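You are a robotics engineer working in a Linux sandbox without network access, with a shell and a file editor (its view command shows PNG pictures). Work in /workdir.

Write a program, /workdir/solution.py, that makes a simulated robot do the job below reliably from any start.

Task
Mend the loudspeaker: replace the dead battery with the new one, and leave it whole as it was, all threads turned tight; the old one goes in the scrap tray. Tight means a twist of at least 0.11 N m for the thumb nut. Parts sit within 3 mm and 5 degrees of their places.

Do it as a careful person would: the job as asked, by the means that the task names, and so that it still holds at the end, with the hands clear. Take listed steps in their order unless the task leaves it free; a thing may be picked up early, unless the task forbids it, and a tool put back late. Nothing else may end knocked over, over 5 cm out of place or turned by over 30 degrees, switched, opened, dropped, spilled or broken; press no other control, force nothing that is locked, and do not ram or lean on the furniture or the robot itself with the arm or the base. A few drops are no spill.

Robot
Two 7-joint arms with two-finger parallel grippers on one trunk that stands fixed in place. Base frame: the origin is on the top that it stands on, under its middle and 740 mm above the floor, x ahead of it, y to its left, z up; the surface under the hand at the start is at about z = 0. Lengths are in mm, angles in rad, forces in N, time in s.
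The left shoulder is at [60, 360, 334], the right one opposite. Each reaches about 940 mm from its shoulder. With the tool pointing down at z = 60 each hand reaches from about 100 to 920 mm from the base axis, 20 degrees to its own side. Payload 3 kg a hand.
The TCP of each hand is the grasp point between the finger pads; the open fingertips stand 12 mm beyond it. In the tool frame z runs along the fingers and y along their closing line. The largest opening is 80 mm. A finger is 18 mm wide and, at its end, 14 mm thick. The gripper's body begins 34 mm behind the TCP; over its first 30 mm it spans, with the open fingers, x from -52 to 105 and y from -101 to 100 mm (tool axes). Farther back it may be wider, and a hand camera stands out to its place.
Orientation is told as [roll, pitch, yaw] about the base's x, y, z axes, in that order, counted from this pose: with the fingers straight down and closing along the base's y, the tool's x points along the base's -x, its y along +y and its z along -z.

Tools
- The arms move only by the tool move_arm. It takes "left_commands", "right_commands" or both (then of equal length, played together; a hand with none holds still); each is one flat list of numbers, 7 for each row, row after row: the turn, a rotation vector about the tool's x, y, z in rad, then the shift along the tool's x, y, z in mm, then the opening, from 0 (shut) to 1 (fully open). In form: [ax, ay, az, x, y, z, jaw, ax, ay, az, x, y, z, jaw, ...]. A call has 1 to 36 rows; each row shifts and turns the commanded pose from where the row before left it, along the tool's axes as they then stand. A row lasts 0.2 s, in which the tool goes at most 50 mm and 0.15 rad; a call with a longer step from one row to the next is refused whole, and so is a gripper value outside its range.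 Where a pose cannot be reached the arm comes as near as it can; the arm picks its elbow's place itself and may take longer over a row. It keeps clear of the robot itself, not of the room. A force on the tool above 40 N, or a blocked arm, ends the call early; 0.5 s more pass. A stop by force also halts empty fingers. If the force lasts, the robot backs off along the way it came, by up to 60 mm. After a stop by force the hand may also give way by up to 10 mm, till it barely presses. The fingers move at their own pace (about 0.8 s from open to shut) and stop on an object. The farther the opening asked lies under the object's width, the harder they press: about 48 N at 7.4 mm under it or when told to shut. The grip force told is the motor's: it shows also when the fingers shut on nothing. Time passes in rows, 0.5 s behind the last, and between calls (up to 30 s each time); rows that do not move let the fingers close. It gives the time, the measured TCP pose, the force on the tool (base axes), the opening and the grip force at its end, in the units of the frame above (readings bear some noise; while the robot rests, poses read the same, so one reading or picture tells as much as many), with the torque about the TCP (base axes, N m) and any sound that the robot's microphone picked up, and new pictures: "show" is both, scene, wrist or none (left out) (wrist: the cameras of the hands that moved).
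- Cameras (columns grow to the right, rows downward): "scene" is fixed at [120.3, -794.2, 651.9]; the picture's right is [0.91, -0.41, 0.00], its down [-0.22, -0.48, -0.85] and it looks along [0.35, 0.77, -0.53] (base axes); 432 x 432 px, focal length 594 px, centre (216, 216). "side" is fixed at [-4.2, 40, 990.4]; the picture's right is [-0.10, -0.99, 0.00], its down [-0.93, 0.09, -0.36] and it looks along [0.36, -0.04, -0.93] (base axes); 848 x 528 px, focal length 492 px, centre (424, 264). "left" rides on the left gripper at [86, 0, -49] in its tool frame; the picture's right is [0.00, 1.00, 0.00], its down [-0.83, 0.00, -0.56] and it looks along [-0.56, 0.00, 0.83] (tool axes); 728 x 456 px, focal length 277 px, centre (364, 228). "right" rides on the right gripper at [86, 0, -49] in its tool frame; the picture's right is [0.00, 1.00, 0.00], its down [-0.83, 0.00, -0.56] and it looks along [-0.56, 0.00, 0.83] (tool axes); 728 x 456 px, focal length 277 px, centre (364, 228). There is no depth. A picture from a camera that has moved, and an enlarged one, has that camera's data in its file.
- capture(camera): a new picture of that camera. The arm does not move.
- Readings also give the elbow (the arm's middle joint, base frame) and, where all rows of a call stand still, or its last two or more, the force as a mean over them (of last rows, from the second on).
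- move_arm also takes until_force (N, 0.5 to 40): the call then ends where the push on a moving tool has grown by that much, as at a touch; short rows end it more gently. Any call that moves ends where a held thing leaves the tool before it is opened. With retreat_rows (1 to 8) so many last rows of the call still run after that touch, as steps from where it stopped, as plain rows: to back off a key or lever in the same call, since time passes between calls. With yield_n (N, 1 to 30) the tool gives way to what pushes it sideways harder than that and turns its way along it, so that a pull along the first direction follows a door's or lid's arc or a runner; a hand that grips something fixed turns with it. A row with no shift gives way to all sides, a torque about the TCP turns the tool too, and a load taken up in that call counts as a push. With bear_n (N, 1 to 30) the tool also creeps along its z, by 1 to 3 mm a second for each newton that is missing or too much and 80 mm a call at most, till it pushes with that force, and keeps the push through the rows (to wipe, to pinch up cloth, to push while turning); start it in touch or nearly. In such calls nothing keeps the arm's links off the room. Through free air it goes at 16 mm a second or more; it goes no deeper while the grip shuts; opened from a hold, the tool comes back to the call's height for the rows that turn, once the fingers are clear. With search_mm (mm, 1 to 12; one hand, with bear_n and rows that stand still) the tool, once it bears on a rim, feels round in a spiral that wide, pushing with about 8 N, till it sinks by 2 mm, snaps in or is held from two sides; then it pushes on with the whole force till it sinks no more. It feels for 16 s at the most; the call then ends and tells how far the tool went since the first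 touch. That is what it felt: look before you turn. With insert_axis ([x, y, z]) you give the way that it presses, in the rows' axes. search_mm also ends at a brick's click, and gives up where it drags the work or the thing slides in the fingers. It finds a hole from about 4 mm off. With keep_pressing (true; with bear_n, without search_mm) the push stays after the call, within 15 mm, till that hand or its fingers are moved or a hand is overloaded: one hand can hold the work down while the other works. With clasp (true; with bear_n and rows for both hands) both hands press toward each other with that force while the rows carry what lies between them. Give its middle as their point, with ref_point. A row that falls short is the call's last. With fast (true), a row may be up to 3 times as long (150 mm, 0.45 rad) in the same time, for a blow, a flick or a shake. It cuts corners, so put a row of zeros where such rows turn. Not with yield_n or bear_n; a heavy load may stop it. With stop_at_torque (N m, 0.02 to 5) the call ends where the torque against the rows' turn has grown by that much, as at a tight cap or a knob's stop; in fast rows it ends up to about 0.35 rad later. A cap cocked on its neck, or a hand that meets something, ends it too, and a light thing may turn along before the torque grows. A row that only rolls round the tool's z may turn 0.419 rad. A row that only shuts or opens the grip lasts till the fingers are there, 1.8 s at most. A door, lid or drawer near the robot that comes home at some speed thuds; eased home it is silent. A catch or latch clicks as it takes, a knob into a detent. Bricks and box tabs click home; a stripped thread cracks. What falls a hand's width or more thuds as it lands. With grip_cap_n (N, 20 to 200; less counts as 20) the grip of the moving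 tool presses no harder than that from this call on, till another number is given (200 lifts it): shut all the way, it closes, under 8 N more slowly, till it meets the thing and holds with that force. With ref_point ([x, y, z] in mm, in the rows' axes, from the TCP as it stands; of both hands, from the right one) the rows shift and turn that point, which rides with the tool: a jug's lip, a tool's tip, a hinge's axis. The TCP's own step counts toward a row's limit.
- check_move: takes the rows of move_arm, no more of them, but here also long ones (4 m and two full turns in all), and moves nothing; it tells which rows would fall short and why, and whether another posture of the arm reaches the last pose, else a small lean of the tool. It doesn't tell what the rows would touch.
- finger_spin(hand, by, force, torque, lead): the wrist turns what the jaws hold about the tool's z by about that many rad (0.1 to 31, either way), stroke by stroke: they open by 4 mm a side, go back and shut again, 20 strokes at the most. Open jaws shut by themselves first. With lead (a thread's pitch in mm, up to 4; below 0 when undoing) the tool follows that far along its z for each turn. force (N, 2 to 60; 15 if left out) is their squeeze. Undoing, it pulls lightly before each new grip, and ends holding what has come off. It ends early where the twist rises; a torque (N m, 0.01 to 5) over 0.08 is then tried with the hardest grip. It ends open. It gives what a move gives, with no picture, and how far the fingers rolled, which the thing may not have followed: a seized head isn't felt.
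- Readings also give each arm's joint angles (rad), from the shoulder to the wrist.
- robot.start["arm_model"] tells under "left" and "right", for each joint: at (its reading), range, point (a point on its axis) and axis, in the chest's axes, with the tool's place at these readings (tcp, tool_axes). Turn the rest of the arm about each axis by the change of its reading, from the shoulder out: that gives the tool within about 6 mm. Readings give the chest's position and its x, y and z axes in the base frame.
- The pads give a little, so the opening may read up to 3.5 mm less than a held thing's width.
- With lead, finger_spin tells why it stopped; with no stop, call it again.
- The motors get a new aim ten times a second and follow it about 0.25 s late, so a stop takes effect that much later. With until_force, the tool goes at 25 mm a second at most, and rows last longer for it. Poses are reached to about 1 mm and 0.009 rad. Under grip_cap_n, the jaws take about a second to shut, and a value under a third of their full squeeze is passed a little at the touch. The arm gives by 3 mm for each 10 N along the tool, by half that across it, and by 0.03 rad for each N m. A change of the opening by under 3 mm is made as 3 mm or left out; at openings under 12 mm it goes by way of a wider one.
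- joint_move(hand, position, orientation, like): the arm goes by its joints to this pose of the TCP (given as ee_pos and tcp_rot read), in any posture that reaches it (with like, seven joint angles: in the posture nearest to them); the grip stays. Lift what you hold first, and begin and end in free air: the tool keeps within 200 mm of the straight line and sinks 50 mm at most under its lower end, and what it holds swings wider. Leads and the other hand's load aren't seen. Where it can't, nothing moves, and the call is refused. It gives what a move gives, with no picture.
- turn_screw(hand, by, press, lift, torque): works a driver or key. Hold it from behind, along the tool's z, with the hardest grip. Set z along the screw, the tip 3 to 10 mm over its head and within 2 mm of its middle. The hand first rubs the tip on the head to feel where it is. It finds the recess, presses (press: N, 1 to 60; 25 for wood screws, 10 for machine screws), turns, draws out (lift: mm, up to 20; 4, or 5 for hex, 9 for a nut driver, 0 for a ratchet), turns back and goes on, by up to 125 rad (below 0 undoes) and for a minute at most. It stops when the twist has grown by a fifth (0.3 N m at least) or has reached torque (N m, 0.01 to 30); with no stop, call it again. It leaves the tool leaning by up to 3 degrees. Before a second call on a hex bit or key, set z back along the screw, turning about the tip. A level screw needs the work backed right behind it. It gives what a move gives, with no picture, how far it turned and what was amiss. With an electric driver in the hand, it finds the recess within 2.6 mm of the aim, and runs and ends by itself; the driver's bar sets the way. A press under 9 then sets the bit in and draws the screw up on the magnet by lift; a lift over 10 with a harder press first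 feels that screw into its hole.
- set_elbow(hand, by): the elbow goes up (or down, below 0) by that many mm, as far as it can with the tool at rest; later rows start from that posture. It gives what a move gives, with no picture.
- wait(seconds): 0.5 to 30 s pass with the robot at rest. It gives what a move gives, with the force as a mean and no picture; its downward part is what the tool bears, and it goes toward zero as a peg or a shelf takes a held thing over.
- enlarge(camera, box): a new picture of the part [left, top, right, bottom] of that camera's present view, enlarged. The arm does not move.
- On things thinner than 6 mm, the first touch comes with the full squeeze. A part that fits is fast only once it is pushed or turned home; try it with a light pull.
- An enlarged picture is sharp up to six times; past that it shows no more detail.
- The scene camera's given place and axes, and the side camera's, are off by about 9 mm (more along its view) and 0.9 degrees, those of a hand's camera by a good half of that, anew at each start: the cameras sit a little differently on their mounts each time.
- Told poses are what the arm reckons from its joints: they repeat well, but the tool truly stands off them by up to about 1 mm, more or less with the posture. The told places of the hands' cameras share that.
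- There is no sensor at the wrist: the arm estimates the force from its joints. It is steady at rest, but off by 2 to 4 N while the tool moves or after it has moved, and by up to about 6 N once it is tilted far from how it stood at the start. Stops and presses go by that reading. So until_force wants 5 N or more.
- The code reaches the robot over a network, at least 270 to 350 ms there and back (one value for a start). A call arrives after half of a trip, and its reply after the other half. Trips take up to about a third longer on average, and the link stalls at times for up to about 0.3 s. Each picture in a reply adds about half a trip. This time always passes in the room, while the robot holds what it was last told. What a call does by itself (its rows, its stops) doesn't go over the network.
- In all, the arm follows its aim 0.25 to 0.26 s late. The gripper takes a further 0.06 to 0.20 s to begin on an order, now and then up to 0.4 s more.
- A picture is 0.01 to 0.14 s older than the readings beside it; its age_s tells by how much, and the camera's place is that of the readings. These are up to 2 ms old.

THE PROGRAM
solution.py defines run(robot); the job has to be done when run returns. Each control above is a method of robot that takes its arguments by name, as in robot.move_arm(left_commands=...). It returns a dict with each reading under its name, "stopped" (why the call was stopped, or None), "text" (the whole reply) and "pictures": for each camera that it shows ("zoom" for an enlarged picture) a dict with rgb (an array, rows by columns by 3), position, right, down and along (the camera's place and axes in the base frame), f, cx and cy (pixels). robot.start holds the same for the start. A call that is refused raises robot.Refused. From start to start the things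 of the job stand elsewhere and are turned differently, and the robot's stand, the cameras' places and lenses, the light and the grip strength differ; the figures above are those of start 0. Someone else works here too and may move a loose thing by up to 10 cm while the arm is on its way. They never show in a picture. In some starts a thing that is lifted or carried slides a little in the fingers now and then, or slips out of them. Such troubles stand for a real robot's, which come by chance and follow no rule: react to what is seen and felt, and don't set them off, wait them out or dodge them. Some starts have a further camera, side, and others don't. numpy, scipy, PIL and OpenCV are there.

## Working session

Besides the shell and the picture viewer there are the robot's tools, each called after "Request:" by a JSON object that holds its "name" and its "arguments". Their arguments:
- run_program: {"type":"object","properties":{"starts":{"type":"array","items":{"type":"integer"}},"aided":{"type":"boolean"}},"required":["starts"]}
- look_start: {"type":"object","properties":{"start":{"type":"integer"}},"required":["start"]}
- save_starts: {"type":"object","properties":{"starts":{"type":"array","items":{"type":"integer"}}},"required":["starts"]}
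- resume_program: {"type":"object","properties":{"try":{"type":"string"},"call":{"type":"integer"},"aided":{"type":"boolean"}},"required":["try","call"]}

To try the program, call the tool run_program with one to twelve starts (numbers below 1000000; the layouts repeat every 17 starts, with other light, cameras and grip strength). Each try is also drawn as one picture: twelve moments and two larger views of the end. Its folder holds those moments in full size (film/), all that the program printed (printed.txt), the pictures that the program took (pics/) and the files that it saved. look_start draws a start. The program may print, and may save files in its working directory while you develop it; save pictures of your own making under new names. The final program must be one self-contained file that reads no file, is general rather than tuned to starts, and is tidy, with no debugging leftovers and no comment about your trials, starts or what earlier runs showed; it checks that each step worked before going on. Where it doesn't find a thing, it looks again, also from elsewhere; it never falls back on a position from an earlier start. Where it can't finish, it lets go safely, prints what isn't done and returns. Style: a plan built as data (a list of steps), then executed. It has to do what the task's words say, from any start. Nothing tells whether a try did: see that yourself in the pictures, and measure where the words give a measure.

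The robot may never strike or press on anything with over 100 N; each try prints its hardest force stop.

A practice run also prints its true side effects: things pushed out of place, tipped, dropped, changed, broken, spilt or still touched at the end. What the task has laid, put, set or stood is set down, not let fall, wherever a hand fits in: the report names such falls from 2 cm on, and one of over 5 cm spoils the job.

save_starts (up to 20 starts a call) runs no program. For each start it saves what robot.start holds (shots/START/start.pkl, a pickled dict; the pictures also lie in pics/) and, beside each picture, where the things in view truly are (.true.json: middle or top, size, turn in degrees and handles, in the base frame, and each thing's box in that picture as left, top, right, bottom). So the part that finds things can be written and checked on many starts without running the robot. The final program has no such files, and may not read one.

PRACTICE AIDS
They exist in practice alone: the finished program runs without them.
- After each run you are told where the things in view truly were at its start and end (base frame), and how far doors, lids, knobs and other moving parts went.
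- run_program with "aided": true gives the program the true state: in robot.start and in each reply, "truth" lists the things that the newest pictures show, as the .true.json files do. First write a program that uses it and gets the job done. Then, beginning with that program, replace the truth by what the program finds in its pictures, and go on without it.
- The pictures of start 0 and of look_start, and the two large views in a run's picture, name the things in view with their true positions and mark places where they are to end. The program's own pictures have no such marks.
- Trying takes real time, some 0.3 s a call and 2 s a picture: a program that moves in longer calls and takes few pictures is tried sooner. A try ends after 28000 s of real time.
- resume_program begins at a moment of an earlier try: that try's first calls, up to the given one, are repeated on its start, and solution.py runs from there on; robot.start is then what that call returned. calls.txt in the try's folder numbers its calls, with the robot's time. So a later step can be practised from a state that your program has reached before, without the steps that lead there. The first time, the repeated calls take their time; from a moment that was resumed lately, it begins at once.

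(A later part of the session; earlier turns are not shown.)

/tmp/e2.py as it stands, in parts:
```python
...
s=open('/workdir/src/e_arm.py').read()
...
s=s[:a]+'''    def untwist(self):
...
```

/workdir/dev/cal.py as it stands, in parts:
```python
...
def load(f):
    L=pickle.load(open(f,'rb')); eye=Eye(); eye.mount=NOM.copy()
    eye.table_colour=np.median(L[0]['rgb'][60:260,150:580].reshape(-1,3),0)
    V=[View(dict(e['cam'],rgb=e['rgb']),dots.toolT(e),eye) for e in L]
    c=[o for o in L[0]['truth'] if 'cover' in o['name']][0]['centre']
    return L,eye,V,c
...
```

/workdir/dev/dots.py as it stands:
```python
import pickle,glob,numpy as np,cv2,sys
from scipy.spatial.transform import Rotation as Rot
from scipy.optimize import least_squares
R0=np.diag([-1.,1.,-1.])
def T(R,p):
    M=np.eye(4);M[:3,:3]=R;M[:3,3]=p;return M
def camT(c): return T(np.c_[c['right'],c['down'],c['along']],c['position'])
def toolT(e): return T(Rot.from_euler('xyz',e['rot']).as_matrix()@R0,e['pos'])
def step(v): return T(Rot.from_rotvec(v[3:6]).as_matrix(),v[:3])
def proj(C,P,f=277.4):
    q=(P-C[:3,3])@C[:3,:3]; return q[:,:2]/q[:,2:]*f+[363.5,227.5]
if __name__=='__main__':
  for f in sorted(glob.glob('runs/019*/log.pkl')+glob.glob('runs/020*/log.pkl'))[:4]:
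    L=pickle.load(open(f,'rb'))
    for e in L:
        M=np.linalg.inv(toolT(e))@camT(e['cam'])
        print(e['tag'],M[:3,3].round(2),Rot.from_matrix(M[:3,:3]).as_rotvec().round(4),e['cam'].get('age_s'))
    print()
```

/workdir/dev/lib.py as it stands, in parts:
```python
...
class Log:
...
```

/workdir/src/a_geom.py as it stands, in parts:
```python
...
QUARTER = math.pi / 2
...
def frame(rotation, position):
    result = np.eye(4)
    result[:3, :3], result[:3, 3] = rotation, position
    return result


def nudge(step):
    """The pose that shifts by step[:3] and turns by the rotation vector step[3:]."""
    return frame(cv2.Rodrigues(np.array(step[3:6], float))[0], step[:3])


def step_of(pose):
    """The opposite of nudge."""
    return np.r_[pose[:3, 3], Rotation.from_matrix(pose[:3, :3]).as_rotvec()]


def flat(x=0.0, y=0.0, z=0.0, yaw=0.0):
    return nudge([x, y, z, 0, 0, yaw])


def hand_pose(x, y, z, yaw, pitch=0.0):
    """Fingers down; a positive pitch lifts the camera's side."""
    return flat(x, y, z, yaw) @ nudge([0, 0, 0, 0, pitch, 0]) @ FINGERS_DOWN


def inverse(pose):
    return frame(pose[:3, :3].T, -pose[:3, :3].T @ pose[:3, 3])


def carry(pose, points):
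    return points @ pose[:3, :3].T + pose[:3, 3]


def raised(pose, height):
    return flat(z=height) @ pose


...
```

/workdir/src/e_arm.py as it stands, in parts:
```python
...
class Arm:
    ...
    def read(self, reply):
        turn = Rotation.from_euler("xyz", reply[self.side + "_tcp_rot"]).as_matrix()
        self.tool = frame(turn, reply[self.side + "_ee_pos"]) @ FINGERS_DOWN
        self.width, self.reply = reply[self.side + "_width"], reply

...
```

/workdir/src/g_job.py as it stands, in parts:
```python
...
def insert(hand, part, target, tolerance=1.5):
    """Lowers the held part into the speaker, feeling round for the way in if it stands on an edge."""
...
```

View /workdir/v/a.png

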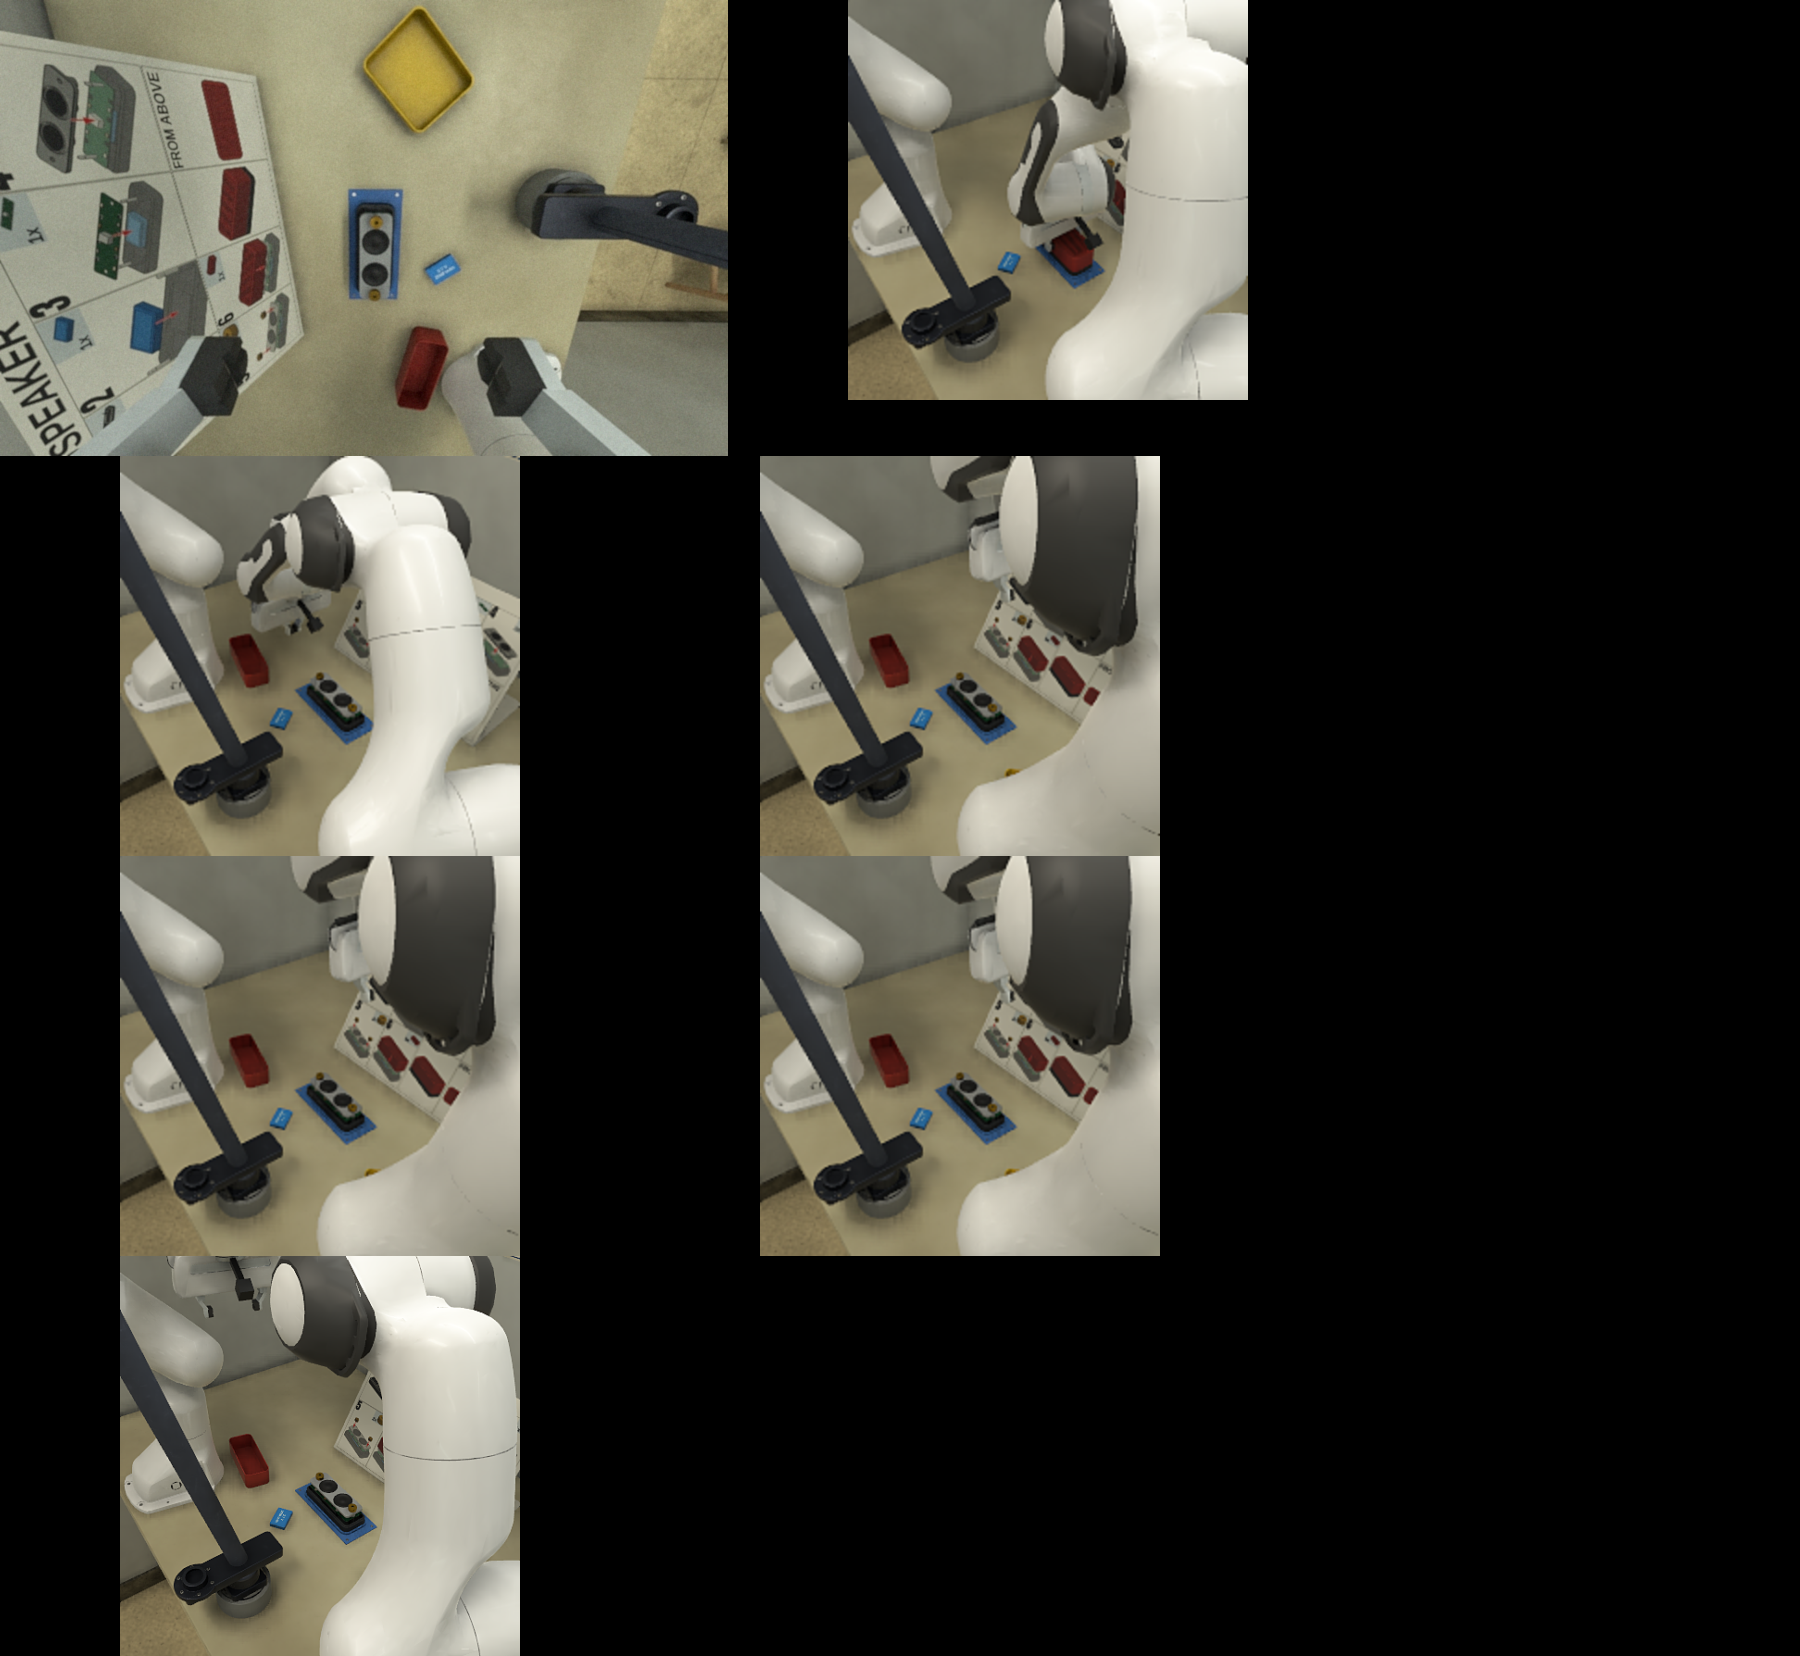

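```bash
cd /workdir/runs && grep -B7 -A1 "missed the board" 025_start36/out.txt | cut -c1-200; echo; grep -B7 -A22 "missed the left nut" 025_start47/out.txt | cut -c1-200 | grep -v spot; echo; grep -h "grasp>look" -A1 025_start*/out.txt | grep "fit v" | sed -E 's/.*fit v[0-9]+ ([a-z ]+) \(.* a([0-9.]+).*/\1 \2/' | sort | awk '{k=$1" "$(NF-1); a[k]=a[k]" "$NF} END{for(k in a)print k":"a[k]}'
```

```text
#125 t445 fit>bring>fetch>inspect>look_from>look (429.9 79.3 74.7 | -0.2 t0.2) d[-0.2, 0.0, -0.3] F[0.0, 1.0, -2.8] Tz-0.01 w79.8 q0.2
     fit v57 board (430.1 79.3 -0.0 | -90.0 t0.0) -> (429.9 79.3 -0.0 | -90.0 t0.0) a0.91 TRUE [430.0, 79.0] -90.0 0 z0.0
     grip 0 True
#126 t450 fit>bring>fetch>grasp (430.2 78.8 15.0 | -0.1 t0.2) d[0.3, -0.5, 0.0] F[0.3, 0.2, -0.5] Tz0.07 w21.5 q0.1
#127 t451 fit>bring>fetch>grasp>look (430.1 78.8 15.0 | -0.1 t0.1) d[0.2, -0.5, 0.0] F[0.3, 0.1, -0.5] Tz0.06 w0.0 q0.1
     fit v58 board (429.9 79.3 -0.0 | -90.0 t0.0) -> (423.6 79.7 -0.0 | -90.1 t0.0) a0.33
#128 t453 fit>bring>fetch>grasp (430.1 78.8 15.1 | -0.1 t0.1) d[0.2, -0.5, 0.1] F[0.3, 0.1, -0.5] Tz0.06 w22.0 q0.1
While trying to put back the board: the fingers missed the board.
#129 t460 survey>look_from>look (338.0 -15.0 360.3 | 90.0 t17.4) d[0.3, 0.8, 0.3] F[0.0, 1.1, -1.4] Tz0.10 w80.0 q0.3

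#172 t623 screw_on>bring>fetch>inspect>look_from>look (234.3 -38.7 74.4 | -0.1 t0.3) d[0.4, -0.1, 0.1] F[1.7, 1.1, -0.5] Tz0.15 w80.2 q0.1
     fit v72 left nut (233.9 -38.6 -0.0 | 179.8 t0.0) -> (235.0 -39.3 0.0 | 178.5 t0.0) a1.00 TRUE [235.0, -40.0] 31.0 0 z0.0
     grip 0 True
#173 t627 screw_on>bring>fetch>grasp (235.6 -39.1 13.9 | -1.5 t0.3) d[0.6, 0.2, -0.4] F[1.0, 1.9, -0.5] Tz-0.08 w28.1 q0.0
#174 t629 screw_on>bring>fetch>grasp>look (235.6 -39.2 13.9 | -1.5 t0.3) d[0.6, 0.1, -0.4] F[1.0, 2.0, -0.5] Tz-0.10 w0.0 q-0.0
     fit v73 left nut (235.0 -39.3 0.0 | 178.5 t0.0) -> (235.0 -39.3 0.0 | 178.5 t0.0) a0.00
#175 t630 screw_on>bring>fetch>grasp (235.6 -39.2 13.9 | -1.5 t0.3) d[0.6, 0.1, -0.4] F[1.0, 2.0, -0.6] Tz-0.07 w28.1 q-0.0
While trying to screw the left nut tight: the fingers missed the left nut.
#176 t638 survey>look_from>look (338.7 33.2 359.1 | 90.1 t17.3) d[0.6, -0.1, -0.9] F[0.5, 1.1, -0.4] Tz0.01 w80.2 q-0.1
#177 t642 screw_on>bring>inspect_speaker>look_from>look (318.5 129.5 111.6 | 90.3 t0.1) d[0.4, 0.2, -0.2] F[1.1, 1.1, -0.9] Tz-0.04 w80.2 q-0.1
     fit v75 driver plate (318.1 129.3 30.8 | -89.9 t0.0) -> (317.8 129.3 30.8 | -90.0 t0.0) a0.93 TRUE [318.0, 129.0] -90.0 0 z31.0
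     grip 0 True
#178 t647 screw_on>bring>fetch>inspect>look_from>look (226.8 -105.9 74.4 | -0.3 t0.2) d[0.1, -0.4, 0.1] F[1.7, 2.1, -1.4] Tz0.12 w80.2 q-0.3
     fit v76 left nut (226.7 -105.5 -0.0 | 179.8 t0.0) -> (227.8 -105.5 0.0 | 178.8 t0.0) a1.00 TRUE [228.0, -106.0] 8.0 0 z0.0
     grip 0 True
#179 t652 screw_on>bring>fetch>grasp (228.0 -105.6 14.5 | -1.3 t0.1) d[0.2, -0.1, 0.2] F[2.2, 1.6, -0.1] Tz0.12 w27.4 q0.1
#180 t653 screw_on>bring>fetch>grasp>look (228.0 -105.7 14.5 | -1.3 t0.1) d[0.2, -0.2, 0.2] F[2.2, 1.6, -0.2] Tz0.12 w16.7 q0.1
     fit v77 left nut (227.8 -105.5 0.0 | 178.8 t0.0) -> (227.7 -105.3 0.0 | -179.9 t0.0) a0.85 TRUE [228.0, -106.0] 8.0 0 z0.0
     fit v77 left nut (227.7 -105.3 0.0 | -179.9 t0.0) -> (227.5 -105.4 0.3 | -179.9 t2.5) a0.87 TRUE [228.0, -106.0] 8.0 0 z0.0
#181 t661 screw_on>insert>lower>look_from>look (311.9 168.7 77.2 | -134.2 t0.2) d[0.4, 0.4, -0.3] F[2.0, 1.1, -0.8] Tz0.05 w16.7 q0.2
#182 t663 screw_on>insert>lower>look_from>look (318.1 186.8 77.6 | -118.6 t0.3) d[0.8, -0.4, 0.1] F[-0.5, -0.5, -0.1] Tz0.03 w16.7 q0.3
     fit v78 left nut (318.5 187.1 63.4 | 62.7 t2.7) -> (318.3 186.5 63.0 | 62.8 t3.5) a0.78 TRUE [317.0, 187.0] -109.0 0 z63.0
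     fit v78 left nut (318.5 187.1 63.4 | 62.7 t2.7) -> (318.5 187.1 63.4 | 62.7 t2.7) a0.75 TRUE [317.0, 187.0] -109.0 0 z63.0
#183 t666 screw_on>insert>lower (318.0 188.1 66.0 | -118.6 t0.2) d[0.7, 0.9, 5.1] F[0.6, 0.4, 1.8] Tz0.06 w16.7 q0.3 stopped in row 11: TOUCH
     gap 0.1
#184 t668 screw_on>let_go (317.6 187.1 65.9 | -118.6 t0.2) d[0.3, -0.1, -0.1] F[0.9, 1.4, 0.0] Tz0.01 w26.6 q0.3
#185 t669 screw_on>tighten>stroke (317.6 187.1 65.9 | -118.6 t0.2) d[-0.2, -0.2, 0.2] F[0.9, 1.4, 0.0] Tz-0.01 w26.6 q0.3

left nut: 0.00 0.42 0.83 0.84 0.85 0.91
cover cover: 0.64 0.72 0.81 0.85 0.88 0.91 0.92 0.93 0.94 0.96 0.97 0.98 0.98
board board: 0.33 0.53 0.55 0.56 0.58 0.62 0.64 0.65 0.68 0.69 0.70 0.74 0.79
right nut: 0.78 0.80 0.84 0.86 0.89
dead battery: 0.23 0.24 0.24 0.28 0.40 0.50 0.54 0.55 0.56 0.56 0.60
driver plate: 0.61 0.73 0.76 0.78 0.78 0.81 0.84 0.86 0.86 0.86 0.89 0.97 0.97
new battery: 0.52 0.56 0.81 0.86 0.87 0.89 0.90 0.90
```

```bash
cd /workdir && cat dev/kin.py dev/x1.py; cat dev/lay.py | head -30; python dev/lay.py 2>/dev/null | head -20
```

```text
import pickle
_s=pickle.load(open('shots/0/start.pkl','rb')); AM=_s['arm_model']['right']; CH=np.array(_s['chest position'])
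def fk(q):
    T=np.eye(4); pts=[]
    for a,p,ax,v in zip(AM['at'],AM['point'],AM['axis'],q):
        p=np.array(p); pts.append(carry(T,p[None])[0]+CH); R=Rotation.from_rotvec(np.array(ax)/np.linalg.norm(ax)*(v-a)).as_matrix(); T=T@frame(R,p-R@p)
    return pts
def swivel(q):
    p=fk(q); s,e,w=p[0],p[3],p[4]; u=(w-s)/np.linalg.norm(w-s); up=np.array([0,0,1.])-u*u[2]; up/=np.linalg.norm(up); d=e-s
    return math.atan2(d@np.cross(u,up),d@up),e,np.linalg.norm(w-s)
def _run(robot):
    hand = Hand(robot); _LOG["hand"] = hand; arm = hand.arm; bench = hand.bench
    fold_away(hand, None); map_bench(hand, None)
    take_out(hand, COVER); start = arm.aim; unclip(hand)
    def shell():
        print([(o["name"], o["centre"], o["yaw"], o.get("tilt")) for o in robot.capture(camera="scene").get("truth", []) if "centre" in o and ("cover" in o["name"] or "shell" in o["name"])])
    shell()
    hand.feel(arm.line(arm.aim, raised(start, -5), 1.5), until_force=8); shell()
    top = arm.aim
    for d in (2, 4, 6, 8, 10, 11.5):
        hand.feel([raised(top, -d)] * 4)
        if arm.heard("click"): break
    shell()
    hand.let_go(); shell()
    hand.move(arm.line(arm.aim, raised(arm.aim, 45)))
    hand.move([arm.aim], 0)
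    hand.feel(arm.line(arm.aim, raised(arm.aim, -25), 2), until_force=6)
    top = arm.aim
    for d in (2, 4, 6, 8, 10, 11.5):
        hand.feel([raised(top, -d)] * 4)
        if arm.heard("click"): break
    hand.move(arm.line(arm.aim, raised(arm.aim, 45))); shell()
import json,glob,pickle
for i in range(17):
    T={}
    for f in glob.glob(f'shots/{i}/pics/*.true.json'):
        for o in json.load(open(f))['things']:
            if 'centre' in o:
                n=o['name']
                if n=='leaflet' and o['centre'][1]<-400: continue
                T[n]=o
    s=pickle.load(open(f'shots/{i}/start.pkl','rb'))
    print(i,*[f"{k}={T[n]['centre'][:2]},{T[n]['yaw']}" if n in T else k+'=?' for k,n in (('spk','grille cover'),('bat','new battery'),('tray','scrap tray'),('leaf','leaflet'))],'L',[round(x) for x in s['left_ee_pos']],'R',[round(x) for x in s['right_ee_pos']], s['right_tcp_rot'])
0 spk=[318.0, 30.0],-90.0 bat=[201.0, -104.0],-62.0 tray=[366.0, -155.0],77.0 leaf=[586.0, -18.0],-95.0 L [620, 129, 350] R [568, -304, 280] [0.0, 0.0, 0.0]
1 spk=[268.0, 80.0],-90.0 bat=[153.0, 117.0],-145.0 tray=? leaf=[509.0, 50.0],-84.0 L [498, 255, 272] R [600, -110, 350] [0.0, 0.0, 0.0]
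2 spk=[318.0, 80.0],-90.0 bat=[222.0, -42.0],-56.0 tray=[383.0, -162.0],-107.0 leaf=[613.0, 176.0],-96.0 L [585, 337, 269] R [552, -166, 333] [0.0, 0.0, 0.0]
3 spk=[318.0, 130.0],-90.0 bat=[352.0, -41.0],-27.0 tray=[374.0, -181.0],-77.0 leaf=[583.0, 198.0],-93.0 L [539, 359, 319] R [501, -166, 300] [0.002, 0.0, 0.002]
4 spk=[318.0, 130.0],-90.0 bat=[405.0, -39.0],-126.0 tray=[258.0, -100.0],-125.0 leaf=[576.0, 37.0],-83.0 L [538, 282, 266] R [600, -140, 274] [0.0, 0.0, 0.0]
5 spk=[318.0, 230.0],-90.0 bat=[151.0, 48.0],158.0 tray=[264.0, -37.0],-3.0 leaf=[561.0, 303.0],-95.0 L [436, 491, 351] R [616, 57, 254] [0.0, 0.0, 0.0]
6 spk=[268.0, 130.0],-90.0 bat=[353.0, 155.0],175.0 tray=[257.0, -97.0],76.0 leaf=[535.0, 140.0],-93.0 L [516, 430, 273] R [525, -39, 286] [0.0, -0.002, 0.002]
7 spk=[268.0, 80.0],-90.0 bat=[355.0, 6.0],64.0 tray=[324.0, -130.0],73.0 leaf=[514.0, 119.0],-93.0 L [589, 272, 336] R [553, -190, 264] [0.0, 0.0, 0.0]
8 spk=[318.0, 30.0],-90.0 bat=[226.0, 200.0],66.0 tray=[381.0, -280.0],-87.0 leaf=[523.0, 60.0],-88.0 L [546, 272, 318] R [498, -210, 277] [0.0, 0.002, 0.0]
9 spk=[318.0, 130.0],-90.0 bat=[414.0, 163.0],44.0 tray=[429.0, -93.0],-12.0 leaf=[570.0, 249.0],-87.0 L [514, 321, 252] R [505, -122, 313] [0.0, 0.0, 0.002]
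10 spk=[318.0, 230.0],-90.0 bat=[425.0, 267.0],-113.0 tray=[400.0, -23.0],10.0 leaf=[601.0, 309.0],-92.0 L [377, 556, 250] R [559, 36, 246] [0.0, 0.0, -0.002]
11 spk=[318.0, 130.0],-90.0 bat=[398.0, 24.0],-154.0 tray=? leaf=[571.0, 18.0],-86.0 L [511, 344, 317] R [654, -191, 274] [0.0, -0.002, 0.0]
12 spk=[318.0, 180.0],-90.0 bat=[181.0, 147.0],-159.0 tray=[273.0, -94.0],8.0 leaf=[512.0, 181.0],-98.0 L [429, 521, 351] R [485, -17, 335] [0.0, 0.0, 0.001]
13 spk=[318.0, 130.0],-90.0 bat=[270.0, -116.0],-110.0 tray=[431.0, -51.0],-106.0 leaf=[625.0, 15.0],-89.0 L [568, 358, 250] R [564, -171, 244] [0.0, 0.0, 0.0]
14 spk=[268.0, 80.0],-90.0 bat=[154.0, -5.0],170.0 tray=[327.0, -200.0],-59.0 leaf=[500.0, 153.0],-69.0 L [490, 181, 339] R [535, -255, 350] [0.0, 0.0, 0.0]
15 spk=[318.0, 130.0],-90.0 bat=[242.0, 40.0],-98.0 tray=[217.0, -89.0],-59.0 leaf=[536.0, 142.0],-80.0 L [505, 443, 249] R [532, -60, 247] [0.0, 0.0, 0.0]
16 spk=[268.0, 230.0],-90.0 bat=[398.0, 226.0],51.0 tray=[275.0, -2.0],69.0 leaf=[549.0, 303.0],-88.0 L [436, 492, 270] R [576, 70, 324] [0.0, 0.0, 0.002]
```

```bash
cd /workdir && cat > dev/ik.py <<'E'
exec(open('dev/lib.py').read())
_s=pickle.load(open('shots/0/start.pkl','rb')); CH=np.array(_s['chest position'])
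def FK(q,side='left'):
    AM=_s['arm_model'][side]; T=np.eye(4); pts=[]
    for a,p,ax,v in zip(AM['at'],AM['point'],AM['axis'],q):
        p=np.array(p); pts.append(carry(T,p[None])[0]+CH); R=Rotation.from_rotvec(np.array(ax)/np.linalg.norm(ax)*(v-a)).as_matrix(); T=T@frame(R,p-R@p)
    tool=flat(*CH)@T@frame(np.array(AM['tool_axes']).T,AM['tcp'])
    return tool,np.array(pts)
RG=np.array(_s['arm_model']['left']['range'])
def IK(pose,like,side='left'):
    def res(q):
        e=step_of(inverse(pose)@FK(q,side)[0]); return np.r_[e[:3],e[3:]*300,(q-like)*1]
    r=least_squares(res,np.clip(like,RG[:,0]+.01,RG[:,1]-.01),bounds=(RG[:,0],RG[:,1])); return r.x,np.abs(r.fun[:6]).max()
if __name__=='__main__':
    print(RG.T, _s['left_joint angles'])
    rng=np.random.default_rng(0)
    for C in ((300,-10,300),(300,60,300)):
        pose=frame(np.array([[0,0,1.],[-1,0,0],[0,-1,0]]).T,C); print(np.linalg.det(pose))
        S=[]
        for i in range(40):
            q,e=IK(pose,rng.uniform(RG[:,0],RG[:,1])*.6+RG.mean(1)*.4)
            if e<.5: S.append((FK(q)[1][3][2],q))
        for z,q in sorted(S,key=lambda t:-t[0])[:14]: print(q.round(2),'elbow',FK(q)[1][3].round(),'wrist',FK(q)[1][4].round(),'margin',np.minimum(q-RG[:,0],RG[:,1]-q)[:6].min().round(2))
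E
python dev/ik.py
```

```text
[[-2.86234 -1.72788 -2.86234  0.10472 -2.86234 -0.57596 -3.64774]
 [ 2.86234  1.72788  2.86234  3.03687  2.86234  3.12414  2.07694]] [0.309, 0.162, 0.087, 1.815, -0.016, 1.166, 0.401]
1.0
[ 0.68 -0.3  -0.    2.88  2.17  1.23  0.45] elbow [ 49. 370. 660.] wrist [261. 197. 379.] margin 0.15
[ 0.59 -0.3   0.09  2.89  2.18  1.25  0.47] elbow [ 42. 363. 660.] wrist [260. 197. 379.] margin 0.15
[ 0.57 -0.31  0.12  2.89  2.18  1.26  0.47] elbow [ 41. 361. 660.] wrist [260. 197. 378.] margin 0.15
[ 0.82 -0.3  -0.14  2.88  2.16  1.2   0.43] elbow [ 57. 380. 660.] wrist [263. 197. 380.] margin 0.16
[ 0.89 -0.31 -0.22  2.88  2.15  1.18  0.42] elbow [ 62. 386. 660.] wrist [264. 197. 380.] margin 0.16
[ 0.43 -0.31  0.26  2.89  2.2   1.29  0.49] elbow [ 31. 350. 659.] wrist [258. 197. 378.] margin 0.15
[ 0.31 -0.33  0.38  2.89  2.21  1.32  0.51] elbow [ 23. 340. 658.] wrist [257. 197. 377.] margin 0.14
[ 1.11 -0.33 -0.43  2.87  2.13  1.12  0.39] elbow [ 77. 403. 657.] wrist [266. 197. 381.] margin 0.17
[ 0.21 -0.35  0.49  2.9   2.22  1.35  0.53] elbow [ 15. 330. 656.] wrist [255. 197. 376.] margin 0.14
[ 0.16 -0.36  0.54  2.9   2.23  1.36  0.54] elbow [ 10. 325. 655.] wrist [255. 197. 375.] margin 0.14
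[ 0.15 -0.36  0.55  2.9   2.23  1.37  0.54] elbow [ 10. 324. 655.] wrist [254. 197. 375.] margin 0.14
[ 0.12 -0.37  0.58  2.9   2.24  1.38  0.55] elbow [  7. 321. 654.] wrist [254. 197. 375.] margin 0.13
[ 1.32 -0.37 -0.65  2.86  2.11  1.06  0.35] elbow [ 96. 423. 652.] wrist [270. 197. 383.] margin 0.18
[ 1.35 -0.38 -0.68  2.86  2.11  1.04  0.34] elbow [ 99. 426. 651.] wrist [270. 197. 383.] margin 0.18
1.0
[ 0.42 -0.44  0.02  3.01  1.95  1.35  0.53] elbow [  5. 383. 655.] wrist [256. 267. 376.] margin 0.02
[ 0.38 -0.44  0.07  3.01  1.96  1.36  0.53] elbow [  2. 377. 655.] wrist [255. 267. 376.] margin 0.02
[ 0.67 -0.45 -0.23  3.    1.92  1.25  0.49] elbow [ 21. 415. 654.] wrist [258. 267. 378.] margin 0.03
[ 0.24 -0.45  0.21  3.02  1.98  1.42  0.55] elbow [ -7. 359. 654.] wrist [254. 267. 375.] margin 0.02
[ 0.22 -0.45  0.23  3.02  1.99  1.42  0.56] elbow [ -9. 356. 653.] wrist [254. 267. 375.] margin 0.02
[ 0.22 -0.45  0.23  3.02  1.99  1.43  0.56] elbow [ -9. 356. 653.] wrist [253. 267. 375.] margin 0.02
[ 0.21 -0.45  0.24  3.02  1.99  1.43  0.56] elbow [ -9. 355. 653.] wrist [253. 267. 375.] margin 0.02
[ 0.77 -0.46 -0.33  3.    1.9   1.21  0.48] elbow [ 28. 428. 652.] wrist [259. 267. 378.] margin 0.04
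[ 0.77 -0.46 -0.34  3.    1.9   1.21  0.48] elbow [ 29. 429. 652.] wrist [259. 267. 378.] margin 0.04
[ 0.12 -0.47  0.34  3.02  2.01  1.47  0.57] elbow [-16. 342. 651.] wrist [252. 267. 374.] margin 0.01
[ 0.11 -0.47  0.34  3.02  2.01  1.47  0.57] elbow [-16. 341. 651.] wrist [252. 267. 374.] margin 0.01
[ 0.8  -0.46 -0.37  3.    1.9   1.19  0.48] elbow [ 31. 433. 651.] wrist [260. 267. 378.] margin 0.04
[ 0.09 -0.47  0.36  3.02  2.01  1.48  0.58] elbow [-18. 338. 650.] wrist [252. 267. 374.] margin 0.01
[ 0.83 -0.47 -0.4   3.    1.89  1.18  0.47] elbow [ 33. 437. 650.] wrist [260. 267. 378.] margin 0.04
```

```bash
cd /workdir && cp -r src src_025 && python - <<'E'
import sys; sys.path.insert(0,'.')
exec(open('dev/ik.py').read().split("if __name__")[0])
down=frame(np.array([[0,0,-1.],[1,0,0],[0,-1,0]]).T,(320,-60,300)); print(np.linalg.det(down), down)
for a,like7 in ((0,-2.7),(QUARTER,-1.1),(-QUARTER,-1.1),(math.pi,.45)):
    q,e=IK(down@nudge([0,0,0,0,0,a]),np.array([.6,-.2,0,2.8,2.2,1.2,like7])); print(a,q.round(2),round(e,2),FK(q)[1][3].round())
q,e=IK(down@flat(z=-60),np.array([.6,-.2,0,2.8,2.2,1.2,-2.7])); print(q.round(2),e)
q,e=IK(raised(down@flat(z=-60),150),np.array([.6,-.2,0,2.8,2.2,1.2,-2.7])); print(q.round(2),e)
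for p in (hand_pose(250,470,700,.5),hand_pose(250,700,600,1.),hand_pose(60,780,500,1.57),hand_pose(300,680,500,.9)):
    q,e=IK(p,np.array([.9,0,0,1.8,0,1.2,0])); print(q.round(2),round(e,1),FK(q)[1][3].round(),FK(q)[1][4].round())
E
cat ed.py; grep -n "left" runs/025_start35/out.txt | head -3; head -8 runs/025_start35/out.txt | cut -c1-200
```

```text
1.0 [[  0.   1.   0. 320.]
 [  0.   0.  -1. -60.]
 [ -1.   0.   0. 300.]
 [  0.   0.   0.   1.]]
0 [ 0.68 -0.16  0.08  2.73  2.25  1.2  -2.7 ] 0.0 [ 80. 335. 659.]
1.5707963267948966 [ 0.81 -0.16 -0.05  2.73  2.25  1.18  2.  ] 0.01 [ 85. 339. 659.]
-1.5707963267948966 [ 0.68 -0.16  0.08  2.73  2.25  1.2  -1.13] 0.0 [ 80. 335. 659.]
3.141592653589793 [ 0.68 -0.16  0.08  2.73  2.25  1.2   0.44] 0.0 [ 80. 335. 659.]
[ 0.61 -0.27 -0.    2.86  2.1   1.26 -2.67] 0.0005830619464042286
[ 0.63 -0.65  0.04  2.78  1.98  1.03 -2.23] 0.003036457639216778
[ 0.22 -0.78 -0.26  1.69 -0.23  2.2   0.4 ] 0.0 [-96. 417. 615.] [162. 461. 907.]
[-0.07 -0.61 -0.62  1.81 -0.35  1.84  0.31] 0.0 [-69. 399. 631.] [182. 644. 807.]
[-0.49 -0.68 -0.76  2.06 -0.45  1.61  0.42] 0.0 [-101.  338.  617.] [ 24. 700. 707.]
[-0.09 -0.63 -0.59  2.12 -0.34  1.57  0.31] 0.0 [-76. 394. 629.] [227. 631. 707.]
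def sub(f,*pairs):
    f='/workdir/src/'+f; s=open(f).read()
    for a,b in zip(pairs[::2],pairs[1::2]):
        assert s.count(a)==1,(s.count(a),a)
        s=s.replace(a,b)
    open(f,'w').write(s)
31:#21 t67 remove>lay_aside>lower>look_from>look (295.7 289.5 79.8 | 89.6 t0.5) d[0.6, -0.0, -0.7] F[-0.7, 0.5, -0.4] Tz0.21 w4.8 q0.1 stopped in row 17: the held thing left the tool; the commanded pose is now the measured one
61:Not done: take off the cover; unscrew the right nut; unscrew the left nut; take out the driver plate; take out the board; put the dead battery in the scrap tray; put in the new battery; put back the board; put back the driver plate; screw the right nut tight; screw the left nut tight; clip the cover on; stand back.
== lift the hands clear
#1 t4 fold_away (249.3 469.7 699.7 | 28.4 t0.2) d[-0.7, -0.3, -0.3] F[-0.2, 2.5, -0.6] Tz0.09 w79.9 q-0.1
#2 t5 fold_away (439.5 -122.7 379.9 | 0.0 t0.2) d[0.2, -0.4, -0.1] F[-0.9, 0.1, -0.7] Tz-0.12 w79.9 q-0.5
== find the speaker and map the bench
#3 t9 map_bench>find_speaker>look_from>look (300.5 -58.3 380.4 | 90.1 t17.1) d[0.5, -0.3, 0.4] F[0.2, 1.6, -0.4] Tz0.00 w79.9 q-0.5
#4 t14 map_bench>look_from>look (269.7 80.8 135.3 | 89.6 t0.3) d[-0.3, -0.0, 0.3] F[-0.5, 0.1, -0.7] Tz0.09 w79.9 q-0.5
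#5 t17 map_bench>look (270.1 80.6 135.0 | 180.0 t0.2) d[0.1, -0.2, -0.0] F[-1.2, -0.1, -1.2] Tz0.13 w79.9 q-0.3
#6 t23 map_bench>look (269.9 80.7 134.5 | -0.4 t0.3) d[-0.1, -0.1, -0.5] F[-0.4, 0.3, -1.0] Tz0.03 w79.9 q-0.7
```

View /workdir/start0/pics/000_side.png

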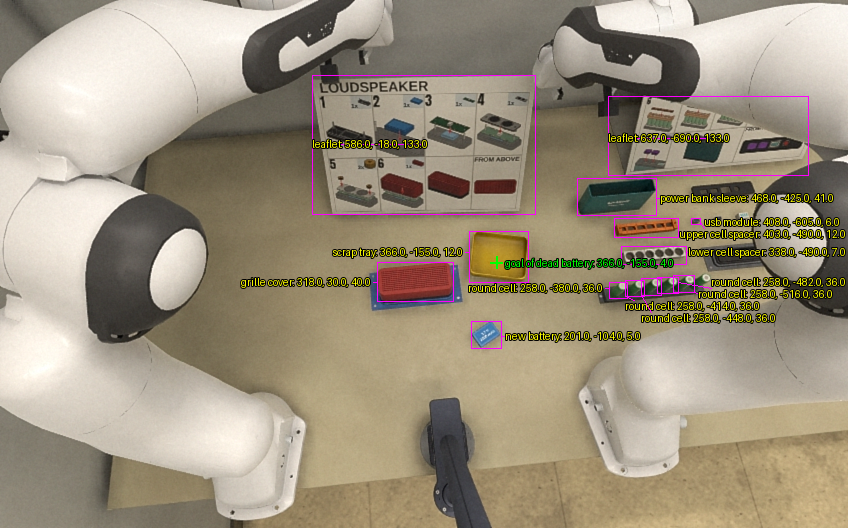

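```bash
cd /workdir && cat > dev/t_slide.py <<'E'
exec(open('dev/lib.py').read())
for d in sorted(glob.glob('runs/'+sys.argv[1]+'*')):
    L=Log(d[5:]); F=[f for f in L.fits if 'check_hold' in f['tag']]
    for a,b in zip(F[::2],F[1::2]):
        tool=L.L['views'][a['view']]['tool']; s=step_of(inverse(tool)@a['pose']@inverse(a['prior'])@tool)
        if a['agreement']>b['agreement']+.1 or a['agreement']<.45 or np.abs(s[:3]).max()>1.2: print(d[5:],'v%d'%a['view'],a['part'],s[:3].round(1),np.degrees(s[3:]).round(1),round(a['agreement'],2),round(b['agreement'],2))
E
python dev/t_slide.py 02[35]; grep -h "gap" runs/025*/out.txt | awk '{printf "%s ",$2}'
```

```text
023_start18 v40 dead battery [ 6.7 -0.5  0.3] [ 0.6 -6.6  0.9] 0.68 0.42
023_start27 v29 driver plate [0.  0.  4.2] [ 0.  -0.1 -0. ] 0.95 0.07
023_start27 v50 new battery [ 0.6 -0.1 -0.2] [0.2 2.9 0.4] 0.89 0.79
025_start41 v24 left nut [-1.4  0.1  0.5] [0.6 1.2 0. ] 0.42 0.31
025_start41 v73 left nut [ 2.7 -0.5 -0.4] [-2.3 -5.   0. ] 0.86 0.63
025_start43 v40 dead battery [-0.5  0.1  3.4] [ 0.  -0.3 -0.4] 0.5 0.04
025_start43 v70 right nut [-0.2 -0.1  1.7] [-0.3  0.7 -0. ] 0.77 0.1
025_start47 v40 dead battery [ 1.6  0.1 -4.5] [ -0.3 -13.   -0.4] 0.26 0.26
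-0.0 0.1 -0.8 0.4 -0.3 0.3 0.1 -0.3 -0.2 -0.4 0.2 -0.0 0.4 0.0 0.1 -0.3 -0.1 -0.2 1.4 -0.0 0.1 0.1 0.4 0.1 -0.4 -0.3 0.2 0.4 0.1 0.1 0.1 -0.0 -0.2 -0.4 0.0 0.7 1.5 -0.2 0.0 -0.3 0.3 0.3 -0.5 0.0 1.4 -0.0 -0.6 0.0 0.1 1.2 -0.2 -0.7 -0.1 0.2 -0.0 -0.4 1.0 -0.2 -0.4 0.2 0.2 1.3 0.1 -1.5 -0.4 0.5 0.3 0.3 0.0 0.1 -0.3 -0.5 0.1 1.3 
```

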